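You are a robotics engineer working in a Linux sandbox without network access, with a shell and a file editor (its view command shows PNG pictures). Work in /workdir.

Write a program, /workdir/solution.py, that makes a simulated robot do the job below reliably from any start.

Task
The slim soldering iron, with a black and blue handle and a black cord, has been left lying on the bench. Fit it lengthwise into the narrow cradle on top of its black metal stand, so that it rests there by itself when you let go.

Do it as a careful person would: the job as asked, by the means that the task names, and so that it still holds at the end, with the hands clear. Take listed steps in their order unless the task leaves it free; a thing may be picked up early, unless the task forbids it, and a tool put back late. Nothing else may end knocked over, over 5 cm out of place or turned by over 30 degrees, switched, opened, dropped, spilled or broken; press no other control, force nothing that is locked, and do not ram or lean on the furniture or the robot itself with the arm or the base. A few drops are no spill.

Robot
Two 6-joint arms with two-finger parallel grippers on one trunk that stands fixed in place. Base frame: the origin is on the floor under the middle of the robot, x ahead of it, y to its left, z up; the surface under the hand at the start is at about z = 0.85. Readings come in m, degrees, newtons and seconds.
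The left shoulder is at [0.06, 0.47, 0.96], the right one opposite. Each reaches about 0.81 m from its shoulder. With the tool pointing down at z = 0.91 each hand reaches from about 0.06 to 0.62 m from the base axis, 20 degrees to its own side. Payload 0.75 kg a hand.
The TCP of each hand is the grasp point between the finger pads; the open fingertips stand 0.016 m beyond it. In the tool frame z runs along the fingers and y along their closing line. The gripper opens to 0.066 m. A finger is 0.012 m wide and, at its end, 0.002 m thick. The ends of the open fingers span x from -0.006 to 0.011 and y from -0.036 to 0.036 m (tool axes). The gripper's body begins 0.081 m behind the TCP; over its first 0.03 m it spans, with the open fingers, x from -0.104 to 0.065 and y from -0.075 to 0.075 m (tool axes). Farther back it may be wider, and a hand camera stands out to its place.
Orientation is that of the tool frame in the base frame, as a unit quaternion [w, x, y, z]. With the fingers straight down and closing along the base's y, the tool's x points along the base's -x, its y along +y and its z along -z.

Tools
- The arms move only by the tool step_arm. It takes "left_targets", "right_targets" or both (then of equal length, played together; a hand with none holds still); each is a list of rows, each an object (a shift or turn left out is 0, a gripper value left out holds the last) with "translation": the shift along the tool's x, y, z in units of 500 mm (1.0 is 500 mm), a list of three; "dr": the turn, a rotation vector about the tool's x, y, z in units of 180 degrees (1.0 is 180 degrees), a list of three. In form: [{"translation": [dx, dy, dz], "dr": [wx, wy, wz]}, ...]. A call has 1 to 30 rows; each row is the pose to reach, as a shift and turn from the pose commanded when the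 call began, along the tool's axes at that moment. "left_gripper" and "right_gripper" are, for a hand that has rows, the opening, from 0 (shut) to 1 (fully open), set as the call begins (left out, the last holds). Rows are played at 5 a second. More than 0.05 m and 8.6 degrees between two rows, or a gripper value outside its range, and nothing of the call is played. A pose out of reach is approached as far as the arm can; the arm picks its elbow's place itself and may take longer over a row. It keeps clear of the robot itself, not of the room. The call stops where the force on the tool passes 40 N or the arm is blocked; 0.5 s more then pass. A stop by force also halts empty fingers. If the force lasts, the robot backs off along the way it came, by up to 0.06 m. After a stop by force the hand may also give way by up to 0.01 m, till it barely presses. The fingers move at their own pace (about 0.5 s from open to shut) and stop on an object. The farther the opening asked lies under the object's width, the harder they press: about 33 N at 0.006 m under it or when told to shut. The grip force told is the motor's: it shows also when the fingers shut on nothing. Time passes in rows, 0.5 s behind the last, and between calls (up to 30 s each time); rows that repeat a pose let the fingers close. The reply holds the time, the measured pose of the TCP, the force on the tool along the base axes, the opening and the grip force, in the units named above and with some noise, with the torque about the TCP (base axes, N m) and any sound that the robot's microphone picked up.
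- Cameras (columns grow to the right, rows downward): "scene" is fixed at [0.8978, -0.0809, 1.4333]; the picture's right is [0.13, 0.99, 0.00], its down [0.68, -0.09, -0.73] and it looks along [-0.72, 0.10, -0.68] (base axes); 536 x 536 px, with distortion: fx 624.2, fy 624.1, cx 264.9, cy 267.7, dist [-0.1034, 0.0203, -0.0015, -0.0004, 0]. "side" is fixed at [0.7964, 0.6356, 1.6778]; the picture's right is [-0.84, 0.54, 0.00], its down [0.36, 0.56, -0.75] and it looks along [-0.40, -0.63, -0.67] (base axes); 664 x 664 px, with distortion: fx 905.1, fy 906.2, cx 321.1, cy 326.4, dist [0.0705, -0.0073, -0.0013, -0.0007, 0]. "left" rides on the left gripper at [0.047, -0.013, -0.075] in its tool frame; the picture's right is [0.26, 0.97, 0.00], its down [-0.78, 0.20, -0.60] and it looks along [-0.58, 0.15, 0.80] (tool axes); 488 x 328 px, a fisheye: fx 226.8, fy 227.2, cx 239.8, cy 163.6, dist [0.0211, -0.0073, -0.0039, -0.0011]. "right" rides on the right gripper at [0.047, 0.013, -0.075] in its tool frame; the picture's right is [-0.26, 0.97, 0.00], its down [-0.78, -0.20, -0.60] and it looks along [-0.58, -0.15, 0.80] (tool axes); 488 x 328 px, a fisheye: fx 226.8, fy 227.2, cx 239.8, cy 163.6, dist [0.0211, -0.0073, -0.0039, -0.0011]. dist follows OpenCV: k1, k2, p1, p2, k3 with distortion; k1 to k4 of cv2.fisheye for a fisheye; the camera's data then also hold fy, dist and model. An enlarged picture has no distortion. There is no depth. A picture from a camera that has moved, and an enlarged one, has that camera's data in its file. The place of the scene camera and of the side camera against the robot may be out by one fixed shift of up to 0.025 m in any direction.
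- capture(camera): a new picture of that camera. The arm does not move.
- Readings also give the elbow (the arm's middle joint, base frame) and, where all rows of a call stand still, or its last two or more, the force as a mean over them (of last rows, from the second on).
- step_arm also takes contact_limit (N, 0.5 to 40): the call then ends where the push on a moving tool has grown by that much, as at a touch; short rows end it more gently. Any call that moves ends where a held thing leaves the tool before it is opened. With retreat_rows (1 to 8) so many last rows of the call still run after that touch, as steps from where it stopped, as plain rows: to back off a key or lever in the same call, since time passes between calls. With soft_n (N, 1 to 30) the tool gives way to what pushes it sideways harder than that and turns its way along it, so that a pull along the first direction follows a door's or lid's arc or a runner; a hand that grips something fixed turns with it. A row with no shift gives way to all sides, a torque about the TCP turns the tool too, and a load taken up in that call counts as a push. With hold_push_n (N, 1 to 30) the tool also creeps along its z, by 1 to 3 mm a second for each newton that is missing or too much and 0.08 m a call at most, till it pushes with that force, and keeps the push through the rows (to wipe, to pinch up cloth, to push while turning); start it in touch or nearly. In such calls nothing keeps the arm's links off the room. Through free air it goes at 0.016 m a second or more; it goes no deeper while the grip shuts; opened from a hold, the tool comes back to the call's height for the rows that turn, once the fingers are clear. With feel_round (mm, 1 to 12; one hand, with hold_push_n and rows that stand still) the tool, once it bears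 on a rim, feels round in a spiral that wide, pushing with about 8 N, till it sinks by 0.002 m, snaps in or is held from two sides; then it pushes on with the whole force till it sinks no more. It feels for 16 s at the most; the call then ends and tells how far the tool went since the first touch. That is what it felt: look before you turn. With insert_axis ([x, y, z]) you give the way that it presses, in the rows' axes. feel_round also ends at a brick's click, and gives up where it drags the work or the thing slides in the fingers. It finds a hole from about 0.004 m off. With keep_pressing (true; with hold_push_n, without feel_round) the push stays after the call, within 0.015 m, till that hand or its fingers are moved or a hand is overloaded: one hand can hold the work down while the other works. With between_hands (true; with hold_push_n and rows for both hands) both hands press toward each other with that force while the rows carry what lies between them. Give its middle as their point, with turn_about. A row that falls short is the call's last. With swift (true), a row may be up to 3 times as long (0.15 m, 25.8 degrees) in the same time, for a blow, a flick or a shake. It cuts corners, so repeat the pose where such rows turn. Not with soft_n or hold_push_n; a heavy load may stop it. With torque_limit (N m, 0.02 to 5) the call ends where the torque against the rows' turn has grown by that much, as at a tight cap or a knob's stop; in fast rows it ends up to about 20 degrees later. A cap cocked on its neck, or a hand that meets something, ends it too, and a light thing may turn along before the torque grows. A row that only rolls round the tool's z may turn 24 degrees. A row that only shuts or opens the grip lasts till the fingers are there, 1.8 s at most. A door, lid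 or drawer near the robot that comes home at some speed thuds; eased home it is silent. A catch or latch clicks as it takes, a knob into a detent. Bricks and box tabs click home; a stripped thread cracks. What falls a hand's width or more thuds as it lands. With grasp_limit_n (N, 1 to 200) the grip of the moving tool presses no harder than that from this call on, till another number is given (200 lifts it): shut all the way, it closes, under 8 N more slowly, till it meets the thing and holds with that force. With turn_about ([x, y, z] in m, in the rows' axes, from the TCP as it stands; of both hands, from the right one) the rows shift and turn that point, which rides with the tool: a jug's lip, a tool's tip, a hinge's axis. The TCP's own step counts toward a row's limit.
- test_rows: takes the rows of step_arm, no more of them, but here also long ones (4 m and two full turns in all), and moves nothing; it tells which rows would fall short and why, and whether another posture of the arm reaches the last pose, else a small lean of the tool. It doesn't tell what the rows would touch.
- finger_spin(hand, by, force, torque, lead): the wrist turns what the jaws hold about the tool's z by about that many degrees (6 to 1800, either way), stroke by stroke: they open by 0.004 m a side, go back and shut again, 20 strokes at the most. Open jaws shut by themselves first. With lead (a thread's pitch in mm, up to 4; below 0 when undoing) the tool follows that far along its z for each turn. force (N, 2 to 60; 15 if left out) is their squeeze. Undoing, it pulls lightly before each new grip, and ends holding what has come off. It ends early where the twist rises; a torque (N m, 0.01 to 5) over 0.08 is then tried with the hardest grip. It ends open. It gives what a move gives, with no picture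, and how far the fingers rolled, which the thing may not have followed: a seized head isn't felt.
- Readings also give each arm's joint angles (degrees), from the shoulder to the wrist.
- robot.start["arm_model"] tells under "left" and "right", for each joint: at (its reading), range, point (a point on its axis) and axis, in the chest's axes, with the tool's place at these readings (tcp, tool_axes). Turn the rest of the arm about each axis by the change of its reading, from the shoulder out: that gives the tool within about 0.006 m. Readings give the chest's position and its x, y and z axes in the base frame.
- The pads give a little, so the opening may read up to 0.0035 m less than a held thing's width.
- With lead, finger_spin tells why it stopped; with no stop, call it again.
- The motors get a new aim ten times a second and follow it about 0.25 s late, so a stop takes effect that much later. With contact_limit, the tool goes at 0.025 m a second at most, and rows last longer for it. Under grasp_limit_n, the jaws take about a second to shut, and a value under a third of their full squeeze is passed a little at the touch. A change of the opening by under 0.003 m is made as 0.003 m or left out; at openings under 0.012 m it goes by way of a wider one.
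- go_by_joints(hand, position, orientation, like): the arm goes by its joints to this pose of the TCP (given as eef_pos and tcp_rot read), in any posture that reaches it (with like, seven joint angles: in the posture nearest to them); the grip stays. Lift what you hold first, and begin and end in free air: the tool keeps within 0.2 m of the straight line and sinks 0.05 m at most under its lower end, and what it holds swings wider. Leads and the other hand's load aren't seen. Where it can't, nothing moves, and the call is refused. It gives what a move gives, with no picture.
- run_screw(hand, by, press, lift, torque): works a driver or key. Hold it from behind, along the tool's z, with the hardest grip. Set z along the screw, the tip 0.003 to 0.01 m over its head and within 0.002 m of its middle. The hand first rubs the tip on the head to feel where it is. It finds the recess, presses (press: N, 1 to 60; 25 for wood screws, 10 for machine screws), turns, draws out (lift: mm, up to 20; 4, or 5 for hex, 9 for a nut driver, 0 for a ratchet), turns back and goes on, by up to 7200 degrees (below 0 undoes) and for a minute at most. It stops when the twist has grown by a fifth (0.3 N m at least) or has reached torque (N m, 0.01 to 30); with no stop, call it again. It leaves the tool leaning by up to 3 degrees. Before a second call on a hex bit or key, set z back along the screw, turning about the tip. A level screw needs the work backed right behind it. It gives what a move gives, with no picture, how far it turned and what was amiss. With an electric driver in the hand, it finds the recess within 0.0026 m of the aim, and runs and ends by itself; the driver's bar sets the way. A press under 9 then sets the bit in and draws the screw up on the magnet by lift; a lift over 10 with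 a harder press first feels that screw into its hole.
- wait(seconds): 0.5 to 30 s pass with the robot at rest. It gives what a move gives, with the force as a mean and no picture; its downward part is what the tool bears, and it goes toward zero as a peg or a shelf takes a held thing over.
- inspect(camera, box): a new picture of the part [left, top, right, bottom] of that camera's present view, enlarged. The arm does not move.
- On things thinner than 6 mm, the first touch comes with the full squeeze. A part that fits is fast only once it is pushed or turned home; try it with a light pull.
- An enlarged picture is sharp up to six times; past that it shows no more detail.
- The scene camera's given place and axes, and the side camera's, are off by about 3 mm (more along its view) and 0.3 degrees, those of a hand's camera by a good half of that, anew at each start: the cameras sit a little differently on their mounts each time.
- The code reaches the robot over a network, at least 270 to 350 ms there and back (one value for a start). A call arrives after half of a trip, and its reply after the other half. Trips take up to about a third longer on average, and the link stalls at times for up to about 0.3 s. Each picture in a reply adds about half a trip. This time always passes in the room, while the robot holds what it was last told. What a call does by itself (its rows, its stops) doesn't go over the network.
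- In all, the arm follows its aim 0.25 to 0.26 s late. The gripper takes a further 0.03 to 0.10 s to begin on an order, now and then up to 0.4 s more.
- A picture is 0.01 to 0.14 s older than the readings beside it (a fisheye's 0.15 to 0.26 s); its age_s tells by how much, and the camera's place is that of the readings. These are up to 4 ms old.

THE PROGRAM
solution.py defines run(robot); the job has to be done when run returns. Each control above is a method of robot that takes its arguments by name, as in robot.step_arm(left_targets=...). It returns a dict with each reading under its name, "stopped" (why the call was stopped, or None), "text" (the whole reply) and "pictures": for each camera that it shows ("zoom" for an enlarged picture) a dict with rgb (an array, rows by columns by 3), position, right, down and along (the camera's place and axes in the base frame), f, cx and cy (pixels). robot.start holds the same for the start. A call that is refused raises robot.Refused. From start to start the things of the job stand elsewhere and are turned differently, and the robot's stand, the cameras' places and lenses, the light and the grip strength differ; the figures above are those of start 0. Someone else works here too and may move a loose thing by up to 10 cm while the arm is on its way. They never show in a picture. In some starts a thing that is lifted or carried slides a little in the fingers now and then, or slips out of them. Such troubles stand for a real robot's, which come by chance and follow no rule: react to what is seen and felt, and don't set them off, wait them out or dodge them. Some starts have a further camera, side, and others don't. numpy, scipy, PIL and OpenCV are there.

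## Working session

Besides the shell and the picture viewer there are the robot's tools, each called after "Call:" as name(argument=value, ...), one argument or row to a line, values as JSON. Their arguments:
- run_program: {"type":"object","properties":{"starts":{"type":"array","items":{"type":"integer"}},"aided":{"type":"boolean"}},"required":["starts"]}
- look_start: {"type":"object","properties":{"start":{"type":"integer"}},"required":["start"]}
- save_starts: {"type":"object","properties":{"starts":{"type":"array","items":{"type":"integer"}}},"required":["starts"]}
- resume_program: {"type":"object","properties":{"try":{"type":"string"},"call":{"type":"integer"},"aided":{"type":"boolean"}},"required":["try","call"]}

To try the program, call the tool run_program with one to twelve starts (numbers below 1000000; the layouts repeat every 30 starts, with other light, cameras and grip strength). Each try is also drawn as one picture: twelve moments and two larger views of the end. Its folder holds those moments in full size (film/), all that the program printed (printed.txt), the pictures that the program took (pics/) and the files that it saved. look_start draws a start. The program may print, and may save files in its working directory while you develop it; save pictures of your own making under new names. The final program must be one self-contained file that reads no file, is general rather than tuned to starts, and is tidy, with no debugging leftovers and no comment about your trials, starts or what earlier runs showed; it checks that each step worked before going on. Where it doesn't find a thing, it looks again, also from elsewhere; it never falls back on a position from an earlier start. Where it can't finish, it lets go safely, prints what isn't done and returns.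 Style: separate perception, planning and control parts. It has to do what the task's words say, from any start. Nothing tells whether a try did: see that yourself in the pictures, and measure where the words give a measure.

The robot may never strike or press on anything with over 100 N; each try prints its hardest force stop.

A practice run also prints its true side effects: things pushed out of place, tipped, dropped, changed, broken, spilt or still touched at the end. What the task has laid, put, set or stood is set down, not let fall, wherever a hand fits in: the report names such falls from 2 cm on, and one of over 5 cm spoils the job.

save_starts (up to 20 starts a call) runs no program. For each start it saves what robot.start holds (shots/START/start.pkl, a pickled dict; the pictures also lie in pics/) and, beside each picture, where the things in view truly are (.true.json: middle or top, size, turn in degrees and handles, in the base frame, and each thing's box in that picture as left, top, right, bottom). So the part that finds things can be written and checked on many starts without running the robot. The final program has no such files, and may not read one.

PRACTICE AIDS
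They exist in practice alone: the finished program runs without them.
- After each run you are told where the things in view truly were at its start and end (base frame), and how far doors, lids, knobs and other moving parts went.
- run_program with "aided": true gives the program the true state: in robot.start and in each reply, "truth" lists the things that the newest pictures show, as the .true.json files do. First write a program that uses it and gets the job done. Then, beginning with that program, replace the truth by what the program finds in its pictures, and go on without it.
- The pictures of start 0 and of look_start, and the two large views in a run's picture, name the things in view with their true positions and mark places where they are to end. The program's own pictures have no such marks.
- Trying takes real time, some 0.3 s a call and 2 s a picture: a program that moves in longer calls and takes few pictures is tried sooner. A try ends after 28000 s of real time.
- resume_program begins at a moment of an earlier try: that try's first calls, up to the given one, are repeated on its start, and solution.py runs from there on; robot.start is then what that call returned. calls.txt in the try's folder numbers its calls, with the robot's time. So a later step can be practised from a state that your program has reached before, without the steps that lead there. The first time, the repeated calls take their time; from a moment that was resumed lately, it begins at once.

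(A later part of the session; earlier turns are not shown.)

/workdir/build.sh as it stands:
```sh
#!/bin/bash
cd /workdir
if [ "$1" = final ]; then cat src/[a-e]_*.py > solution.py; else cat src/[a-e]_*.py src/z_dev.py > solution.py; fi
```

```bash
cd /workdir && cat src/d_control.py
```

```text
# ======================================================================================
# Control
# ======================================================================================

class Setback(Exception):
    """A step did not work; the job goes on from a fresh look."""


class Arm:
    """One arm: its readings, how far they are out, and moves in the frames that perception uses."""
    FULL_OPENING = 0.066
    DEAD_BAND = np.array([0.26, 0.4, 0.8, 0.27, 0.45, 0.33]) * DEG
    SHOULDER = np.arange(6) == 1
    BAND_PER_REACH = 3.4 * DEG      # the shoulder's dead band grows with its load

    def __init__(self, robot, hand, state):
        self.robot, self.hand, self.state = robot, hand, state
        self.kinematics = Kinematics(robot.start, hand)
        self.lead = np.zeros(6)         # of each joint's command over its angle
        self.error = np.zeros(6)
        self.corrected_at = None        # the reading at which the error was last measured
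        self.borrowed = False
        self.held = None                # the iron's frame in the tool frame
        self.depth_doubt = 0.0          # how well it is known how deep between the fingers it lies

    @property
    def reading(self):
        w, x, y, z = self.state[self.hand + "_tcp_rot"]
        return pose(Rotation.from_quat([x, y, z, w]).as_matrix(), self.state[self.hand + "_eef_pos"])

    @property
    def frame(self):
        return nudged(self.reading, self.error)

    @property
    def angles(self):
        return np.array(self.state[self.hand + "_joint angles"])[self.kinematics.movable] * DEG

    @property
    def opening(self):
        return self.state[self.hand + "_gripper_width"]

    def doubt(self):
        """Deviations of shift and turn of frame; they grow with the way since the last correction."""
        if self.corrected_at is None:
            return (8 * MM if self.borrowed else 15 * MM), 3.5 * DEG
        step = step_between(self.corrected_at, self.reading)
        way = min(1.0, np.linalg.norm(step[:3]) / 0.25 + np.linalg.norm(step[3:]) / (60 * DEG))
        return (2 + 5 * way) * MM, (1 + 2 * way) * DEG

    def correct(self, frame):
        self.error, self.corrected_at = step_between(self.reading, frame), self.reading

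    def borrow_error(self, other):
        """Until this hand has been measured, take the shift found for the other: it is mostly the cameras'."""
        if self.corrected_at is None:
            self.error[:3], self.borrowed = other.error[:3], True

    def follow(self, frames, stride=0.02, opening=None):
        """Send the tool through frames.

        Friction leaves each joint a dead band, so its command runs ahead by half of that in the
        direction in which it is to turn.  The shoulder's band is wide: it is left at rest, with its
        command in the middle of the band, where the other joints can make the move.
        """
        angles, aim, lead = self.angles, self.reading, self.lead
        commands = [self.kinematics.forward(angles + lead)[0]]
        for frame in frames:
            wanted = nudged(frame, -self.error)
            step = step_between(aim, self.kinematics.within_reach(wanted))
            end, rest = self.kinematics.solve(angles, step, ~self.SHOULDER)
            spared = len(frames) == 1 and np.linalg.norm(rest[:3]) < 0.3 * MM and np.linalg.norm(rest[3:]) < 0.7 * DEG
            if not spared:
                end, rest = self.kinematics.solve(angles, step, 1)
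            short = step_between(nudged(aim, step - rest), wanted)
            if np.linalg.norm(short[:3]) > 0.02 or np.abs(end - angles).max() > 45 * DEG or not self.kinematics.allows(end):
                raise Setback(f"the {self.hand} arm cannot make the move")
            reach = np.linalg.norm((aim[:3, 3] - self.kinematics.shoulder)[:2])
            half_band = (self.DEAD_BAND + self.SHOULDER * self.BAND_PER_REACH * reach) / 2
            lead = np.where(np.abs(end - angles) > 0.06 * DEG, np.sign(end - angles) * half_band, lead)
            lead[self.SHOULDER & spared] = 0
            count = max(1, int(np.ceil(max(np.linalg.norm(step[:3]) / stride, np.linalg.norm(step[3:]) / (6 * DEG)))))
            shares = [0] * 2 * (len(commands) == 1) + list(range(1, count))
            shares += [count - 0.45, count - 0.12, count] if frame is frames[-1] else [count]
            commands += [self.kinematics.forward(angles + (end - angles) * share / count + lead)[0] for share in shares]
            angles, aim = end, nudged(aim, step - rest)
        self.lead = lead
        self.play(commands, opening)
        miss = step_between(self.frame, frames[-1])
        if np.linalg.norm(miss[:3]) > 0.035 or np.linalg.norm(miss[3:]) > 8 * DEG:
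            raise Setback(f"the {self.hand} hand fell short")

    def play(self, commands, opening=None):
        """Play commanded frames, of which the first is the present one."""
        rows = [commands[0]]
        for start, end in zip(commands[:-1], commands[1:]):
            step = step_between(start, end)
            count = 1 + int(max(np.linalg.norm(step[:3]) / 0.04, np.linalg.norm(step[3:]) / (8 * DEG)))
            rows += [nudged(start, step * (k + 1) / count) for k in range(count)]
        arguments = {} if opening is None else {self.hand + "_gripper": min(1.0, opening / self.FULL_OPENING)}
        for first in range(0, len(rows) - 1, 30):
            part = [np.linalg.inv(rows[first]) @ row for row in rows[first + 1:first + 31]]
            arguments[self.hand + "_targets"] = [{"translation": (row[:3, 3] / 0.5).tolist(),
                                                  "dr": (turn_of(row[:3, :3]) / np.pi).tolist()} for row in part]
            try:
                self.state.update(self.robot.step_arm(**arguments))
            except self.robot.Refused as refusal:
                raise Setback(f"a move was refused ({refusal})") from refusal
            if self.state["stopped"]:
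                self.lead = np.zeros(6)
                raise Setback(f"the {self.hand} hand was stopped ({self.state['stopped']})")

    def glide(self, frame, stride=0.006, opening=None):
        self.follow([frame], stride, opening)

    def settle(self, frame, tries=3):
        """Glide to a frame and correct what is left."""
        for _ in range(tries):
            step = step_between(self.frame, frame)
            if np.linalg.norm(step[:2]) < 1.0 * MM and abs(step[2]) < 3.5 * MM and np.linalg.norm(step[3:]) < 1.2 * DEG:
                break
            self.glide(frame)

    def lower(self, frame):
        """Come down to a frame at which the hand or its load touches, and press lightly."""
        self.glide(shifted(frame, -2 * MM * UP), 0.004)
        if self.frame[2, 3] > frame[2, 3] + 1.5 * MM:
            self.glide(shifted(self.frame, (frame[2, 3] - self.frame[2, 3] - 1 * MM) * UP), 0.004)

    def withdraw(self, way):
        """Move off by a shift; a command that pressed on something first has to come back from beneath it."""
        goal = shifted(self.frame, way)
        for _ in range(3):
            if self.frame[2, 3] < goal[2, 3] - 8 * MM:
                self.glide(goal, 0.007)

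    def set_opening(self, opening):
        self.play([np.eye(4)] * 5, opening)

    def grips_iron(self):
        return 7.5 * MM < self.opening < 17.5 * MM


def seat_errors(iron, seat):
    """Where the iron's axis lies against its seat: along, and (sideways, up) at the front and the rear fork."""
    local = np.linalg.inv(seat) @ iron
    if local[0, 0] < 0.5:
        return np.inf, np.full((2, 2), np.inf)
    return local[0, 3], np.array([(local[:3, 3] + local[:3, 0] * (x - local[0, 3]) / local[0, 0])[1:]
                                  for x in (Stand.FORK_X, -Stand.FORK_X)])


def is_seated(iron, stand, front_play, rear_play):
    """Whether the iron lies in both notches, no more than the given plays above their floors."""
    along, forks = seat_errors(iron, cradle_frame(stand))
    return (abs(along) < 7 * MM and np.abs(forks[:, 0]).max() < 3.5 * MM
            and np.all(np.abs(forks[:, 1]) < [front_play, rear_play]))


class Job:
    ROUNDS = 10
    LOOKOUTS = ((0.44, 0.12, 20), (0.34, 0.14, 0), (0.44, 0.30, 20))    # ahead, to the hand's side, lean in degrees

    def __init__(self, robot):
        self.robot = robot
        state = dict(robot.start)
        self.arms = {hand: Arm(robot, hand, state) for hand in HANDS}
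        self.eyes = Eyes(robot, self.arms)
        self.attempts = collections.Counter()
        self.pickup = None              # where the iron lay before it was last lifted

    @property
    def iron(self):
        return self.eyes.things["iron"]

    @property
    def stand(self):
        return self.eyes.things["stand"]

    def do(self):
        """Gives None when the iron rests in the cradle, else what is left undone."""
        for rounds_left in range(self.ROUNDS, -1, -1):
            for arm in self.arms.values():
                self.park(arm)
            missing = self.survey()
            if missing:
                return f"the {missing} was not found, so the iron is not in the cradle"
            if is_seated(self.iron, self.stand, 11 * MM, 3 * MM):
                return None
            move = self.plan() if rounds_left else None
            if move is None:
                break
            try:
                self.carry_out(move)
            except Setback as setback:
                print(f"Starting over: {setback}.")
                self.recover(move.arm)
        return "the iron could not be brought to rest in the cradle"

    def plan(self, busy=None):
        """The next move; a hand that is already at the iron is preferred."""
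        extra = collections.Counter({(hand, final): 0.6 for hand in HANDS for final in (False, True)
                                     if busy is not None and hand != busy.hand})
        return plan_move(self.arms.values(), self.iron, self.stand, self.eyes.bare_bench(), self.attempts + extra)

    def survey(self):
        """Bring the places of stand and iron up to date; gives the name of one that cannot be found."""
        eyes = self.eyes
        fit = eyes.look(list(eyes.things)) if eyes.things else None
        lost = [name for name in SHAPES if fit is None or fit.quality(name) < Fit.SURE]
        for name in lost:
            if not (eyes.find_from_fixed_cameras(name) or self.search_with_hands(name)):
                return name
        if lost:
            eyes.align_cameras()
        return None

    def search_with_hands(self, name):
        for (ahead, aside, lean), arm in itertools.product(self.LOOKOUTS, self.arms.values()):
            place = [ahead, aside * np.sign(arm.kinematics.shoulder[1]), BENCH_Z + 0.17]
            with contextlib.suppress(Setback):
                self.travel(arm, pose(turn([0, -lean * DEG, 0]) @ FINGERS_DOWN, place), Arm.FULL_OPENING)
            found = self.eyes.find(name, self.eyes.view(arm.hand))
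            self.park(arm)
            if found:
                return True
        return False

    def travel(self, arm, end, opening=None):
        path = plan_path(arm, end, self.eyes.things.get("stand"))
        arm.follow(path[:-2:2] + path[-2:], opening=opening)

    def park(self, arm):
        """Take the hand back beside its shoulder, out of the other hand's and the cameras' way."""
        shoulder = arm.kinematics.shoulder
        place = np.array([shoulder[0] + 0.22, shoulder[1] * 0.72, BENCH_Z + 0.2])
        for _ in range(3):
            if np.linalg.norm(arm.frame[:3, 3] - place) > 0.05:
                with contextlib.suppress(Setback):
                    self.travel(arm, pose(turn(UP * arm.kinematics.bearing(place)) @ FINGERS_DOWN, place))

    def carry_out(self, move):
        """Go to the iron, and plan anew there, since the first look tells how far the hand truly reaches."""
        arm = move.arm
        self.attempts[move.kind] += 0.3
        self.travel(arm, self.grasp_tool(move, 75 * MM), Arm.FULL_OPENING)
        self.sight(arm, ["iron"])
        self.attempts[move.kind] -= 0.3
        move = self.plan(arm)
        if move is None or move.arm is not arm:
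            return
        self.attempts[move.kind] += 0.6
        self.pick(move)
        if move.goal is None:
            self.seat(arm)
        else:
            self.set_down(arm, [move.goal])
        self.let_go(arm)

    def sight(self, arm, names):
        """Look at the things with the hand's camera and the fixed ones; the hand has to see the iron."""
        if arm.held is not None and not arm.grips_iron():
            raise Setback("the iron has left the fingers")
        fit = self.eyes.look(names, arm)
        if arm.hand not in fit.cameras_showing("iron"):
            raise Setback(f"the {arm.hand} hand does not see the iron where it should be")
        return fit

    def grasp_tool(self, move, back=0.0):
        tool = axis_frame(self.iron) @ move.grasp
        return shifted(tool, -back * tool[:3, 2])

    def pick(self, move):
        """Close in on the iron by sight, pinch it and lift it."""
        arm = move.arm
        if np.linalg.norm(step_between(arm.frame, self.grasp_tool(move))[3:]) > 15 * DEG:
            self.travel(arm, self.grasp_tool(move, 75 * MM))
            self.sight(arm, ["iron"])
        arm.glide(self.grasp_tool(move, 42 * MM), 0.01, NEAR_OPENING)
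        self.sight(arm, ["iron"])
        arm.settle(shifted(self.grasp_tool(move, 8 * MM), 14 * MM * UP))
        self.sight(arm, ["iron"])
        arm.settle(shifted(self.grasp_tool(move), 14 * MM * UP))
        if self.iron[2, 3] > BENCH_Z + 20 * MM:
            arm.settle(self.grasp_tool(move), 2)
        else:
            arm.lower(self.grasp_tool(move))
        arm.set_opening(0.0)
        if not arm.grips_iron():
            raise Setback("the fingers did not close on the iron")
        self.pickup, arm.held, arm.depth_doubt = self.iron, np.linalg.inv(arm.frame) @ self.iron, 3 * MM
        arm.withdraw(32 * MM * UP)
        self.sight(arm, ["iron"])

    def release_plan(self, arm, goals):
        plan = plan_release(arm, goals, self.stand)
        if plan is None:
            raise Setback("the iron cannot be put there as it is held")
        return plan

    def set_down(self, arm, spots):
        """Lay the held iron on the bench at the easiest of some spots."""
        goal, tool = self.release_plan(arm, [(spot, np.linalg.norm(spot[:3, 3] - self.iron[:3, 3]) / 0.2) for spot in spots])
        self.travel(arm, shifted(tool, 30 * MM * UP))
        self.sight(arm, ["iron"])
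        goal, tool = self.release_plan(arm, [(goal, 0.0)])
        tool = above_bench(tool)
        arm.settle(shifted(tool, 14 * MM * UP), 2)
        arm.lower(tool)

    def go_over_stand(self, arm):
        """Carry the iron over the cradle; if the stand is no longer there, find it again."""
        for _ in range(3):
            self.travel(arm, shifted(self.release_plan(arm, cradle_goals(self.stand))[1], 48 * MM * UP))
            if self.sight(arm, ["stand", "iron"]).cameras_showing("stand"):
                return
            if not self.eyes.find_from_fixed_cameras("stand"):
                arm.glide(shifted(arm.frame, (self.pickup - self.iron)[:3, 3] * [1, 1, 0]), 0.02)
                if not self.eyes.find_from_fixed_cameras("stand"):
                    break
        raise Setback("the stand is not where it was")

    def seat(self, arm):
        """Line the iron up over the notches by sight and lower it till it lies in both."""
        self.go_over_stand(arm)
        goal, tool = self.release_plan(arm, cradle_goals(self.stand))
        arm.settle(shifted(tool, 27 * MM * UP))
        pushes = 0
        for _ in range(12):
            if not self.sight(arm, ["stand", "iron"]).cameras_showing("stand"):
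                raise Setback("the stand is not where it was")
            goal = self.release_plan(arm, cradle_goals(self.stand))[0]
            tool = goal @ np.linalg.inv(axis_frame(self.iron)) @ arm.frame
            along, forks = seat_errors(self.iron, goal)
            height, aside = forks[:, 1].mean(), np.abs(forks[:, 0]).max()
            play = (2 + 2 * pushes) * MM
            if is_seated(self.iron, self.stand, play, play) and abs(along) < 1.5 * MM + play / 2:
                return
            if height > 16 * MM:
                lined_up = aside < 1.5 * MM and abs(along) < 2.5 * MM and np.ptp(forks[:, 1]) < 2 * MM
                arm.glide(shifted(tool, (8 if lined_up else 25) * MM * UP), 0.004)
            elif pushes < 2 and aside < 3 * MM and abs(along) < 5 * MM:
                arm.glide(shifted(tool, -1.5 * MM * UP), 0.003)
                pushes += 1
            else:
                arm.withdraw((27 * MM - height) * UP)
                pushes = 0
        raise Setback("the iron does not go into the notches")

    def let_go(self, arm):
        """Open the fingers a little and draw them out along their own length."""
        if arm.held is not None and arm.grips_iron():
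            self.eyes.things["iron"] = arm.frame @ arm.held
        arm.held = None
        arm.set_opening(NEAR_OPENING)
        arm.withdraw(-30 * MM * arm.frame[:3, 2])
        arm.glide(shifted(arm.frame, -0.04 * arm.frame[:3, 2]), 0.012)

    def recover(self, arm):
        """After a setback: lay the iron down if it is still held, and free the hand."""
        if arm.held is not None and arm.grips_iron():
            try:
                self.put_back(arm)
            except Setback:
                with contextlib.suppress(Setback):
                    self.put_back_blind(arm)
        for _ in range(2):
            with contextlib.suppress(Setback):
                return self.let_go(arm)

    def put_back(self, arm):
        if gap_to_stand(apply(arm.frame @ arm.held, IRON_AXIS), self.stand).min() < 20 * MM:
            arm.withdraw(30 * MM * UP)
        self.eyes.refresh_overviews()
        self.set_down(arm, list(parking_spots(self.stand, self.eyes.bare_bench())) + [self.pickup])

    def put_back_blind(self, arm):
        """Return the iron to where it was taken from, by the readings alone."""
        tool = self.release_plan(arm, [(axis_frame(self.pickup), 0.0)])[1]
        self.travel(arm, shifted(tool, 30 * MM * UP))
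        arm.lower(above_bench(tool))


def run(robot):
    problem = Job(robot).do()
    print("The iron rests in its cradle." if problem is None else f"Not done: {problem}.")
```

```bash
cd /workdir && sed -n 285,332p src/b_perception.py; cat src/z_dev.py; cat summ.py; ./build.sh; ls
```

```text
                close = (clarity > 0.3) & (np.abs(offsets) < np.maximum(0.6 * MM * outline.density, 1.0))
                clear = outline.kind != STEEL
                self.support[view, name] = close[clear].sum() / max(clear.sum(), 30)
                self.detail[view, name] = close[~clear].sum() / max((~clear).sum(), 30)
            self.solve(edges, 4, reach / 3)

    def prior_equations(self, name, size):
        """Rows and gaps, in units of the deviations, that pull a frame to where it is expected."""
        prior, frame = self.priors[name], self.frames[name]
        parent = self.frames.get(prior.parent, np.eye(4))
        rows = np.zeros((6, size))
        rows[:, self.slots[name]] = np.eye(6)
        if prior.parent is not None:
            rows[:, self.slots[prior.parent]] = -carried(frame[:3, 3] - parent[:3, 3])
        lever = parent[:3, :3] @ (prior.about - prior.expected)[:3, 3]
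        whiten = np.kron(np.eye(2), (parent @ prior.about)[:3, :3].T) @ carried(lever) / prior.deviation[:, None]
        return whiten @ rows, whiten @ step_between(frame, parent @ prior.expected)

    def solve(self, edges, rounds, scale):
        """Robust Gauss-Newton steps that move the frames so that the outlines meet the measured edges."""
        names = list(self.frames)
        self.slots = {name: slice(6 * k, 6 * k + 6) for k, name in enumerate(names)}
        size = 6 * len(names) + 4 * len(edges)
        local = [apply(np.linalg.inv(self.frames[name]), edge[0].points) for (_, name), edge in zip(self.pairs, edges)]
        bias = np.zeros((len(edges), 4))
        for _ in range(rounds):
            matrix, vector = np.zeros((size, size)), np.zeros(size)
            for name in names:
                rows, gap = self.prior_equations(name, size)
                matrix += rows.T @ rows
                vector += rows.T @ gap
            for k, ((view, name), (outline, offsets, weight)) in enumerate(zip(self.pairs, edges)):
                own = slice(6 * len(names) + 4 * k, 6 * len(names) + 4 * k + 4)
                slack = self.HELD_SLACK if self.priors[name].parent == view.camera else self.SLACK
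                matrix[own, own] += np.diag(1 / slack ** 2)
                vector[own] -= bias[k] / slack ** 2
                if len(offsets) == 0:
                    continue
                camera, points = self.camera(view), apply(self.frames[name], local[k])
                pixels = view.project(camera, points)
                moves = view.project(camera, points + 1e-5 * np.eye(3)[:, None]) - pixels
                slope = (moves * outline.normals).sum(2).T / (1e-5 * outline.density[:, None])
                rows = np.zeros((len(points), size))
                for moved, sign in ((name, 1), (view.camera, -1)):
                    lever = points - self.frames[moved][:3, 3]
                    rows[:, self.slots[moved]] = sign * np.c_[slope, np.cross(lever, slope)]
                rows[:, own] = np.c_[outline.normals, (slope * (points - points.mean(0))).sum(1), outline.kind != STEEL]
                gap = (offsets + ((outline.pixels - pixels) * outline.normals).sum(1)) / outline.density


# ---- development wrapper ----
import pickle, time, traceback
np.set_printoptions(precision=1, suppress=True, linewidth=220)
_log = open('log.txt', 'w'); _truth = {}; _n = [0]; _job = []
def P(*a): print(*a, file=_log, flush=True)
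def true_frames(things):
    T={t['name']:t for t in things};o={}
    if 'iron cradle' in T:
        c=T['iron cradle'];o['stand']=flat_pose(c['top'][0],c['top'][1],c['top'][2]-.036,c['yaw']*DEG)
    if 'soldering iron' in T:
        i=T['soldering iron'];R=turn(UP*i['yaw']*DEG)@turn([0,i['tilt']*DEG,0]);o['iron']=pose(R,np.array(i['centre'])-R[:,0]*.016)
    return o
def brief(f): return f'{f[:3,3]*1e3} y{heading(f)/DEG:.1f} t{np.arcsin(f[2,0])/DEG:.1f}'
class Spy:
    def __init__(s, r): s.r=r; s.start=r.start; s.Refused=r.Refused; s.n=0; s.t=0
    def __getattr__(s, k):
        def call(**a):
            o=getattr(s.r,k)(**a); s.n+=1; s.t=o.get('time_s',s.t)
            if 'truth' in o: _truth.update(true_frames(o['truth']))
            if o.get('stopped') or 'sound' in o['text'] or 'short' in o['text']:
                P('  !! call',s.n,k,o.get('stopped'),[l[:200] for l in o['text'].split('\n') if 'sound' in l or 'short' in l])
            return o
        return call
_fit=Eyes.fit
def fit_(self, searches, things):
    f=_fit(self, searches, things); _n[0]+=1
    pickle.dump(([(v.camera,v.picture,v.mount,n,r,s) for v,n,r,s in searches],{k:(p.expected,p.deviation,p.parent,p.about) for k,p in f.priors.items()},{h:a.opening for h,a in self.arms.items()},f.frames,dict(_truth)),open(f'fit{_n[0]:03d}.pkl','wb'))
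    P(f' fit{_n[0]} c{self.robot.n} t{self.robot.t:.0f}',' '.join(f"{v.camera[:2]}.{n[:2]}{'=' if (v,n) in f.pairs else 'x'}{f.support.get((v,n),0):.2f}/{f.detail.get((v,n),0):.2f}" for v,n,_,_ in searches))
    return f
Eyes.fit=fit_
_look=Eyes.look
def look_(self, names, arm=None):
    f=_look(self,names,arm); o='     iron '+brief(self.things['iron'])
    if arm is not None:
        o+=f' err {arm.error[:3]*1e3}{arm.error[3:]/DEG} w {arm.opening*1e3:.1f}'
        h=np.linalg.inv(arm.frame)@self.things['iron']; k=-h[0,3]/h[0,0]; q=h[:3,3]+k*h[:3,0]
        o+=f' station {k*1e3:.1f} y {q[1]*1e3:.1f} depth {16-q[2]*1e3:.1f} pitch {np.arcsin(-h[2,0])/DEG:.1f} skew {np.arcsin(h[1,0])/DEG:.1f} dd {arm.depth_doubt*1e3:.1f}'
    if 'stand' in names:
        a,fk=seat_errors(self.things['iron'],cradle_frame(self.things['stand'])); o+=f'\n     seat {a*1e3:.1f} y{fk[:,0]*1e3} z{fk[:,1]*1e3} sd{f.doubt("iron","stand",axis_frame(self.things["iron"]))*1e3} stand {brief(self.things["stand"])}'
        if len(_truth)==2: a,fk=seat_errors(_truth['iron'],cradle_frame(_truth['stand'])); o+=f' TRUE {a*1e3:.1f} y{fk[:,0]*1e3} z{(_truth["iron"][2,3]+_truth["iron"][2,0]*.016-.8933)*1e3:.1f} st{heading(_truth["stand"])/DEG:.0f}'
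    elif 'iron' in _truth: o+=' TRUE '+brief(_truth['iron'])
    P(o); return f
Eyes.look=look_
def gdesc(g):
    z=g[:3,2]; roll=np.arctan2(z[1],-z[2]); return f'f{np.sign(g[0,0]):.0f} p{-np.arcsin(z[0])/DEG:.0f} r{roll/DEG:.0f}'
_plan=plan_move
def plan_move(*a,**k):
    t=time.process_time(); m=_plan(*a,**k)
    P('PLAN',m and (m.arm.hand,f'cost {m.cost:.1f} {gdesc(m.grasp)}',m.goal is not None and brief(m.goal)),f'{time.process_time()-t:.1f}s'); return m
def trace(cls,name):
    g=getattr(cls,name)
    def w(self,*a,**k):
        P(f'> {name} c{self.robot.n}'); r=g(self,*a,**k)
        if r is not None: P(f'< {name} {r if not isinstance(r,np.ndarray) else ""}')
        return r
    setattr(cls,name,w)
for _k in ('pick','seat','set_down','let_go','survey','search_with_hands','put_back','put_back_blind','recover','do'):
    if hasattr(Job,_k): trace(Job,_k)
_follow=Arm.follow
def follow_(self,frames,*a,**k):
    b=self.frame; w=step_between(b,frames[-1])
    try: _follow(self,frames,*a,**k)
    finally:
        d=step_between(frames[-1],self.frame)
        P(f'       {self.hand[0]} go{len(frames)} {w[:3]*1e3} {np.linalg.norm(w[3:])/DEG:.1f} off {d[:3]*1e3} {np.linalg.norm(d[3:])/DEG:.1f} F{np.round(self.state[self.hand+"_ft_force"]).astype(int)} el {self.state[self.hand+"_joint angles"][3]:.0f} wr {self.state[self.hand+"_joint angles"][6]:.0f}')
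Arm.follow=follow_
_si=Setback.__init__
def si_(self,*a): P('SETBACK',*a); _si(self,*a)
Setback.__init__=si_
_run=run
def run(robot):
    try: _run(Spy(robot))
    except Exception: P(traceback.format_exc()); raise
import sys,glob,re
from lib import *
def endstate(d,n):
    S,Pr,op,fr,tr=pickle.load(open(f'{d}/fit{n:03d}.pkl','rb')); o=''
    if 'iron' in fr and 'stand' in fr:
        a,f=seat_errors(fr['iron'],cradle_frame(fr['stand'])); o=f'al {a*1e3:.1f} y{(f[:,0]*1e3).round(1)} z{(f[:,1]*1e3).round(1)} st {heading(fr["stand"])/DEG:.0f}'
    if len(tr)==2: o+=f' TRUE z {(tr["iron"][2,3]+tr["iron"][2,0]*.016-.8933)*1e3:.1f}'
    return o
for pre in sys.argv[1:]:
  for d in sorted(glob.glob(f'runs/{pre}*'),key=lambda d:(d[:8],int(d.split('start')[1].split('_')[0]))):
    try: L=open(d+'/log.txt').read().split('\n')
    except Exception: continue
    print('==',d[5:],open(d+'/printed.txt').read().strip().split('\n')[-1][:70],'calls',len(open(d+'/calls.txt').readlines()))
    last=None;pre_rel=None
    for i,l in enumerate(L):
        if l.startswith('PLAN'):
            t=re.sub(r"[()',]|cost |t0.0|858.5| \d+\.\ds$",'',l[5:])
            if t!=last: print('   P',t)
            last=t
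        elif l.startswith(('SETBACK','Traceback','> search','> put_back')) or '!!' in l: print('   ',l[:170])
        elif l.startswith('> let_go'):
            s=[x for x in L[max(0,i-3):i] if 'seat ' in x]
            if s: print('    rel',re.sub(r'sd\[.*t-?0\.\d','',s[-1]).strip()[:150])
        elif l.startswith('< do') or i==len(L)-1:
            n=[int(re.search(r'fit(\d+)',x).group(1)) for x in L if x.startswith(' fit')][-1]
            if i==len(L)-1: print('    end',endstate(d,n))
        elif l.startswith(('> seat','> set_down')):
            s=[x for x in L[max(0,i-2):i] if 'station' in x]
            if s: print('    held',re.search(r'w \d.*skew \S+',s[-1]).group(0))
build.sh
colors.py
common.py
fitdims.py
fitiron.py
lib.py
montage.py
offs.pkl
pics
plot.py
runs
shots
solution.py
src
start0
straight.pkl
summ.py
t_chain.py
t_col.py
t_detect.py
t_direct.py
t_film.py
t_finger.py
t_fit.py
t_fric.py
t_fric2.py
t_fric3.py
t_fric4.py
t_path.py
t_pics.py
t_plan.py
t_reach.py
t_refit.py
t_resid.py
t_roll.py
t_sup.py
t_tab.py
t_wrist.py
tools_list.py
tri.py
view
```

Call:
run_program(
  starts=[21,22,23,24,25,26,27,28,29],
  aided=true,
)

```text
start 21: the program ran to its end; ended at 101 s after 57 calls; force stops 0; side effects: none; picture: runs/018_start21/film.png
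truly, at the start (base frame, m): soldering iron middle [0.584, -0.098, 0.859], turned 73.0 degrees; iron cradle top [0.48, -0.136, 0.886], turned -90.0 degrees; iron stand middle [0.48, -0.167, 0.876], turned -90.0 degrees; scrap tin middle [0.35, 0.3, 0.87], turned -90.0 degrees; new carbon filter middle [0.39, -0.438, 0.856], turned 0.0 degrees; soldering mat middle [0.751, -0.029, 0.852], turned -90.0 degrees; probe cable middle [0.638, -0.278, 0.852]; circuit board middle [0.717, 0.256, 0.863], turned -90.0 degrees
truly, at the end (base frame, m): soldering iron middle [0.479, -0.156, 0.894], turned -89.0 degrees; iron cradle top [0.48, -0.136, 0.886], turned -90.0 degrees; scrap tin middle [0.35, 0.3, 0.87], turned -90.0 degrees; new carbon filter middle [0.39, -0.438, 0.856], turned 0.0 degrees; iron stand middle [0.48, -0.167, 0.876], turned -90.0 degrees; pliers middle [0.631, -0.473, 0.858], turned 0.0 degrees; probe cable middle [0.638, -0.278, 0.852]; flux brush middle [0.648, -0.41, 0.86], turned 0.0 degrees; cross screwdriver middle [0.64, -0.525, 0.865], turned 0.0 degrees
truly, parts that move: soldering station switch turns from 0 (shut) to 24 (open) degrees: -0 at the start, -0 to -0 on the way, -0 at the end; temperature dial turns from 0 (shut) to 270 (open) degrees: 0 at the start, 0 to 0 on the way, 0 at the end
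The iron rests in its cradle.

start 22: the program ran to its end; ended at 169 s after 100 calls; force stops 0; side effects: none; picture: runs/018_start22/film.png
truly, at the start (base frame, m): soldering iron middle [0.464, 0.114, 0.858], turned -16.0 degrees; iron cradle top [0.48, -0.086, 0.886], turned -90.0 degrees; scrap tin middle [0.35, 0.35, 0.87], turned -90.0 degrees; iron stand middle [0.48, -0.117, 0.876], turned -90.0 degrees; new carbon filter middle [0.39, -0.388, 0.856], turned 0.0 degrees; reset button middle [0.615, 0.233, 0.867], slid to -0.0 (shut 0.0, open 0.002); iron cord middle [0.671, 0.164, 0.874]
truly, at the end (base frame, m): soldering iron middle [0.481, -0.102, 0.894], turned -87.0 degrees; iron cradle top [0.48, -0.086, 0.886], turned -90.0 degrees; scrap tin middle [0.35, 0.35, 0.87], turned -90.0 degrees; new carbon filter middle [0.39, -0.388, 0.856], turned 0.0 degrees; iron stand middle [0.48, -0.117, 0.876], turned -90.0 degrees; reset button middle [0.615, 0.233, 0.867], slid to -0.0 (shut 0.0, open 0.002); pliers middle [0.631, -0.423, 0.858], turned 0.0 degrees; cross screwdriver middle [0.64, -0.475, 0.865], turned 0.0 degrees; probe cable middle [0.639, -0.228, 0.852]; flux brush middle [0.648, -0.36, 0.86], turned 0.0 degrees
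truly, parts that move: reset button slides from 0 (shut) to 2 (open) mm: -0 at the start, -0 to -0 on the way, -0 at the end; board power switch slides from 0 (shut) to 5 (open) mm: 0 at the start, 0 to 0 on the way, 0 at the end
The iron rests in its cradle.

start 23: the program ran to its end; ended at 168 s after 94 calls; force stops 0; side effects: none; picture: runs/018_start23/film.png
truly, at the start (base frame, m): soldering iron middle [0.497, 0.068, 0.859], turned 78.0 degrees; iron cradle top [0.53, -0.086, 0.886], turned -90.0 degrees; new carbon filter middle [0.44, -0.388, 0.856], turned 0.0 degrees; iron stand middle [0.53, -0.117, 0.876], turned -90.0 degrees; scrap tin middle [0.4, 0.35, 0.87], turned -90.0 degrees; probe cable middle [0.689, -0.228, 0.852]; pliers middle [0.681, -0.423, 0.858], turned 0.0 degrees; flux brush middle [0.698, -0.36, 0.86], turned 0.0 degrees; oscilloscope probe middle [0.776, -0.16, 0.855], turned 0.0 degrees
truly, at the end (base frame, m): soldering iron middle [0.531, -0.106, 0.894], turned -87.0 degrees; iron cradle top [0.53, -0.086, 0.886], turned -90.0 degrees; scrap tin middle [0.4, 0.35, 0.87], turned -90.0 degrees; new carbon filter middle [0.44, -0.388, 0.856], turned 0.0 degrees; iron stand middle [0.53, -0.117, 0.876], turned -90.0 degrees; pliers middle [0.681, -0.423, 0.858], turned 0.0 degrees; reset button middle [0.665, 0.233, 0.867], slid to -0.0 (shut 0.0, open 0.002); cross screwdriver middle [0.69, -0.475, 0.865], turned 0.0 degrees
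truly, parts that move: reset button slides from 0 (shut) to 2 (open) mm: -0 at the start, -0 to -0 on the way, -0 at the end
The iron rests in its cradle.

start 24: the program ran to its end; ended at 91 s after 56 calls; force stops 0; side effects: none; picture: runs/018_start24/film.png
truly, at the start (base frame, m): soldering iron middle [0.5, 0.146, 0.859], turned -109.0 degrees; iron cradle top [0.48, -0.036, 0.886], turned -90.0 degrees; iron stand middle [0.48, -0.067, 0.876], turned -90.0 degrees; scrap tin middle [0.35, 0.4, 0.87], turned -90.0 degrees; new carbon filter middle [0.39, -0.338, 0.856], turned 0.0 degrees; reset button middle [0.615, 0.283, 0.867], slid to -0.0 (shut 0.0, open 0.002); probe cable middle [0.638, -0.178, 0.852]
truly, at the end (base frame, m): soldering iron middle [0.483, -0.048, 0.894], turned -96.0 degrees; iron cradle top [0.484, -0.035, 0.886], turned -94.0 degrees; scrap tin middle [0.35, 0.4, 0.87], turned -90.0 degrees; new carbon filter middle [0.39, -0.338, 0.856], turned 0.0 degrees; reset button middle [0.615, 0.283, 0.867], slid to -0.0 (shut 0.0, open 0.002); board power switch middle [0.616, 0.433, 0.873], slid to 0.0 (shut 0.0, open 0.005); pulled capacitor middle [0.596, 0.468, 0.855], turned 105.0 degrees; pliers middle [0.631, -0.373, 0.858], turned 0.0 degrees; iron stand middle [0.482, -0.065, 0.876], turned -94.0 degrees; pulled capacitor middle [0.61, 0.499, 0.855], turned -56.0 degrees; pulled capacitor middle [0.621, 0.473, 0.855], turned 129.0 degrees; flux brush middle [0.648, -0.31, 0.86], turned 0.0 degrees; probe cable middle [0.638, -0.178, 0.852]; pulled capacitor middle [0.628, 0.523, 0.855], turned -127.0 degrees; pulled capacitor middle [0.65, 0.475, 0.855], turned -154.0 degrees
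truly, parts that move: reset button slides from 0 (shut) to 2 (open) mm: -0 at the start, -0 to -0 on the way, -0 at the end; board power switch slides from 0 (shut) to 5 (open) mm: 0 at the start, 0 to 0 on the way, 0 at the end
The iron rests in its cradle.

start 25: the program ran to its end; ended at 774 s after 458 calls; force stops 0; side effects: none; picture: runs/018_start25/film.png
truly, at the start (base frame, m): soldering iron middle [0.489, 0.078, 0.859], turned -81.0 degrees; iron cradle top [0.48, -0.086, 0.886], turned -90.0 degrees; iron stand middle [0.48, -0.117, 0.876], turned -90.0 degrees; scrap tin middle [0.35, 0.35, 0.87], turned -90.0 degrees; new carbon filter middle [0.39, -0.388, 0.856], turned 0.0 degrees; reset button middle [0.615, 0.233, 0.867], slid to -0.0 (shut 0.0, open 0.002); probe cable middle [0.639, -0.228, 0.852]; iron cord middle [0.705, 0.186, 0.873]; oscilloscope probe middle [0.726, -0.16, 0.855], turned 0.0 degrees; flux brush middle [0.648, -0.36, 0.86], turned 0.0 degrees
truly, at the end (base frame, m): soldering iron middle [0.483, -0.071, 0.895], turned -90.0 degrees; iron cradle top [0.481, -0.086, 0.886], turned -90.0 degrees; scrap tin middle [0.35, 0.35, 0.87], turned -90.0 degrees; new carbon filter middle [0.39, -0.388, 0.856], turned 0.0 degrees; iron stand middle [0.48, -0.116, 0.876], turned -90.0 degrees; reset button middle [0.615, 0.233, 0.867], slid to -0.0 (shut 0.0, open 0.002); pliers middle [0.631, -0.423, 0.858], turned 0.0 degrees; probe cable middle [0.639, -0.228, 0.852]; flux brush middle [0.648, -0.36, 0.86], turned 0.0 degrees
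truly, parts that move: reset button slides from 0 (shut) to 2 (open) mm: -0 at the start, -0 to -0 on the way, -0 at the end; board power switch slides from 0 (shut) to 5 (open) mm: 0 at the start, 0 to 0 on the way, 0 at the end
Not done: the iron could not be brought to rest in the cradle.

start 26: the program ran to its end; ended at 241 s after 139 calls; force stops 0; side effects: none; picture: runs/018_start26/film.png
truly, at the start (base frame, m): soldering iron middle [0.576, 0.041, 0.859], turned 130.0 degrees; iron cradle top [0.48, -0.086, 0.886], turned -90.0 degrees; scrap tin middle [0.35, 0.35, 0.87], turned -90.0 degrees; iron stand middle [0.48, -0.117, 0.876], turned -90.0 degrees; new carbon filter middle [0.39, -0.388, 0.856], turned 0.0 degrees; reset button middle [0.615, 0.233, 0.867], slid to -0.0 (shut 0.0, open 0.002)
truly, at the end (base frame, m): soldering iron middle [0.479, -0.104, 0.894], turned -93.0 degrees; iron cradle top [0.48, -0.086, 0.886], turned -90.0 degrees; scrap tin middle [0.35, 0.35, 0.87], turned -90.0 degrees; new carbon filter middle [0.39, -0.388, 0.856], turned 0.0 degrees; iron stand middle [0.48, -0.117, 0.876], turned -90.0 degrees; reset button middle [0.615, 0.233, 0.867], slid to -0.0 (shut 0.0, open 0.002); pliers middle [0.631, -0.423, 0.858], turned 0.0 degrees; probe cable middle [0.638, -0.228, 0.852]; flux brush middle [0.648, -0.36, 0.86], turned 0.0 degrees
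truly, parts that move: reset button slides from 0 (shut) to 2 (open) mm: -0 at the start, -0 to -0 on the way, -0 at the end; temperature dial turns from 0 (shut) to 270 (open) degrees: 0 at the start, 0 to 0 on the way, 0 at the end; board power switch slides from 0 (shut) to 5 (open) mm: 0 at the start, 0 to 0 on the way, 0 at the end
The iron rests in its cradle.

start 27: the program ran to its end; ended at 172 s after 104 calls; force stops 0; side effects: none; picture: runs/018_start27/film.png
truly, at the start (base frame, m): soldering iron middle [0.434, 0.065, 0.859], turned 179.0 degrees; iron cradle top [0.48, -0.036, 0.886], turned -90.0 degrees; iron stand middle [0.48, -0.067, 0.876], turned -90.0 degrees; scrap tin middle [0.35, 0.4, 0.87], turned -90.0 degrees; new carbon filter middle [0.39, -0.338, 0.856], turned 0.0 degrees; probe cable middle [0.638, -0.178, 0.852]
truly, at the end (base frame, m): soldering iron middle [0.479, -0.051, 0.894], turned -93.0 degrees; iron cradle top [0.48, -0.036, 0.886], turned -90.0 degrees; scrap tin middle [0.35, 0.4, 0.87], turned -90.0 degrees; new carbon filter middle [0.39, -0.338, 0.856], turned 0.0 degrees; iron stand middle [0.48, -0.067, 0.876], turned -90.0 degrees; cross screwdriver middle [0.64, -0.425, 0.865], turned 0.0 degrees; flux brush middle [0.648, -0.31, 0.86], turned 0.0 degrees; probe cable middle [0.638, -0.178, 0.852]
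truly, parts that move: board power switch slides from 0 (shut) to 5 (open) mm: 0 at the start, 0 to 0 on the way, 0 at the end
The iron rests in its cradle.

start 28: the program ran to its end; ended at 569 s after 309 calls; force stops 6, the hardest at 40 N; side effects: none; picture: runs/018_start28/film.png
truly, at the start (base frame, m): soldering iron middle [0.565, 0.131, 0.859], turned -175.0 degrees; iron cradle top [0.48, -0.086, 0.886], turned -90.0 degrees; iron stand middle [0.48, -0.117, 0.876], turned -90.0 degrees; new carbon filter middle [0.39, -0.388, 0.856], turned 0.0 degrees; scrap tin middle [0.35, 0.35, 0.87], turned -90.0 degrees; meter lead middle [0.61, 0.964, 0.854]
truly, at the end (base frame, m): soldering iron middle [0.49, -0.096, 0.894], turned -107.0 degrees; iron cradle top [0.495, -0.081, 0.886], turned -105.0 degrees; scrap tin middle [0.35, 0.35, 0.87], turned -90.0 degrees; new carbon filter middle [0.39, -0.388, 0.856], turned 0.0 degrees; iron stand middle [0.487, -0.111, 0.876], turned -105.0 degrees; pulled capacitor middle [0.596, 0.418, 0.855], turned 105.0 degrees; board power switch middle [0.616, 0.383, 0.873], slid to 0.0 (shut 0.0, open 0.005); pulled capacitor middle [0.61, 0.449, 0.855], turned -56.0 degrees; pliers middle [0.631, -0.423, 0.858], turned 0.0 degrees; pulled capacitor middle [0.621, 0.423, 0.855], turned 129.0 degrees; reset button middle [0.615, 0.233, 0.867], slid to -0.0 (shut 0.0, open 0.002); probe cable middle [0.638, -0.228, 0.852]; cross screwdriver middle [0.64, -0.475, 0.865], turned 0.0 degrees; pulled capacitor middle [0.628, 0.473, 0.855], turned -127.0 degrees; pulled capacitor middle [0.65, 0.425, 0.855], turned -154.0 degrees; pulled capacitor middle [0.648, 0.448, 0.855], turned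 -178.0 degrees
truly, parts that move: board power switch slides from 0 (shut) to 5 (open) mm: 0 at the start, 0 to 0 on the way, 0 at the end; reset button slides from 0 (shut) to 2 (open) mm: -0 at the start, -0 to -0 on the way, -0 at the end
Starting over: the right hand was stopped (stopped in row 7 (right hand): the force on the tool passed its limit at 40 N (the readings are from after the stop); the commanded pose is now the measured one).
Starting over: the right hand was stopped (stopped in row 7 (right hand): the force on the tool passed its limit at 40 N (the readings are from after the stop); the commanded pose is now the measured one).
The iron rests in its cradle.

start 29: the program ran to its end; ended at 179 s after 97 calls; force stops 0; side effects: none; picture: runs/018_start29/film.png
truly, at the start (base frame, m): soldering iron middle [0.594, 0.079, 0.859], turned -130.0 degrees; iron cradle top [0.53, -0.086, 0.886], turned -90.0 degrees; iron stand middle [0.53, -0.117, 0.876], turned -90.0 degrees; scrap tin middle [0.4, 0.35, 0.87], turned -90.0 degrees; new carbon filter middle [0.44, -0.388, 0.856], turned 0.0 degrees; probe cable middle [0.689, -0.228, 0.852]; reset button middle [0.665, 0.233, 0.867], slid to -0.0 (shut 0.0, open 0.002)
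truly, at the end (base frame, m): soldering iron middle [0.532, -0.102, 0.894], turned -97.0 degrees; iron cradle top [0.534, -0.085, 0.886], turned -94.0 degrees; scrap tin middle [0.4, 0.35, 0.87], turned -90.0 degrees; new carbon filter middle [0.44, -0.388, 0.856], turned 0.0 degrees; iron stand middle [0.531, -0.116, 0.876], turned -94.0 degrees; pulled capacitor middle [0.646, 0.418, 0.855], turned 105.0 degrees; reset button middle [0.665, 0.233, 0.867], slid to -0.0 (shut 0.0, open 0.002)
truly, parts that move: reset button slides from 0 (shut) to 2 (open) mm: -0 at the start, -0 to -0 on the way, -0 at the end; board power switch slides from 0 (shut) to 5 (open) mm: 0 at the start, 0 to 0 on the way, 0 at the end
The iron rests in its cradle.
```

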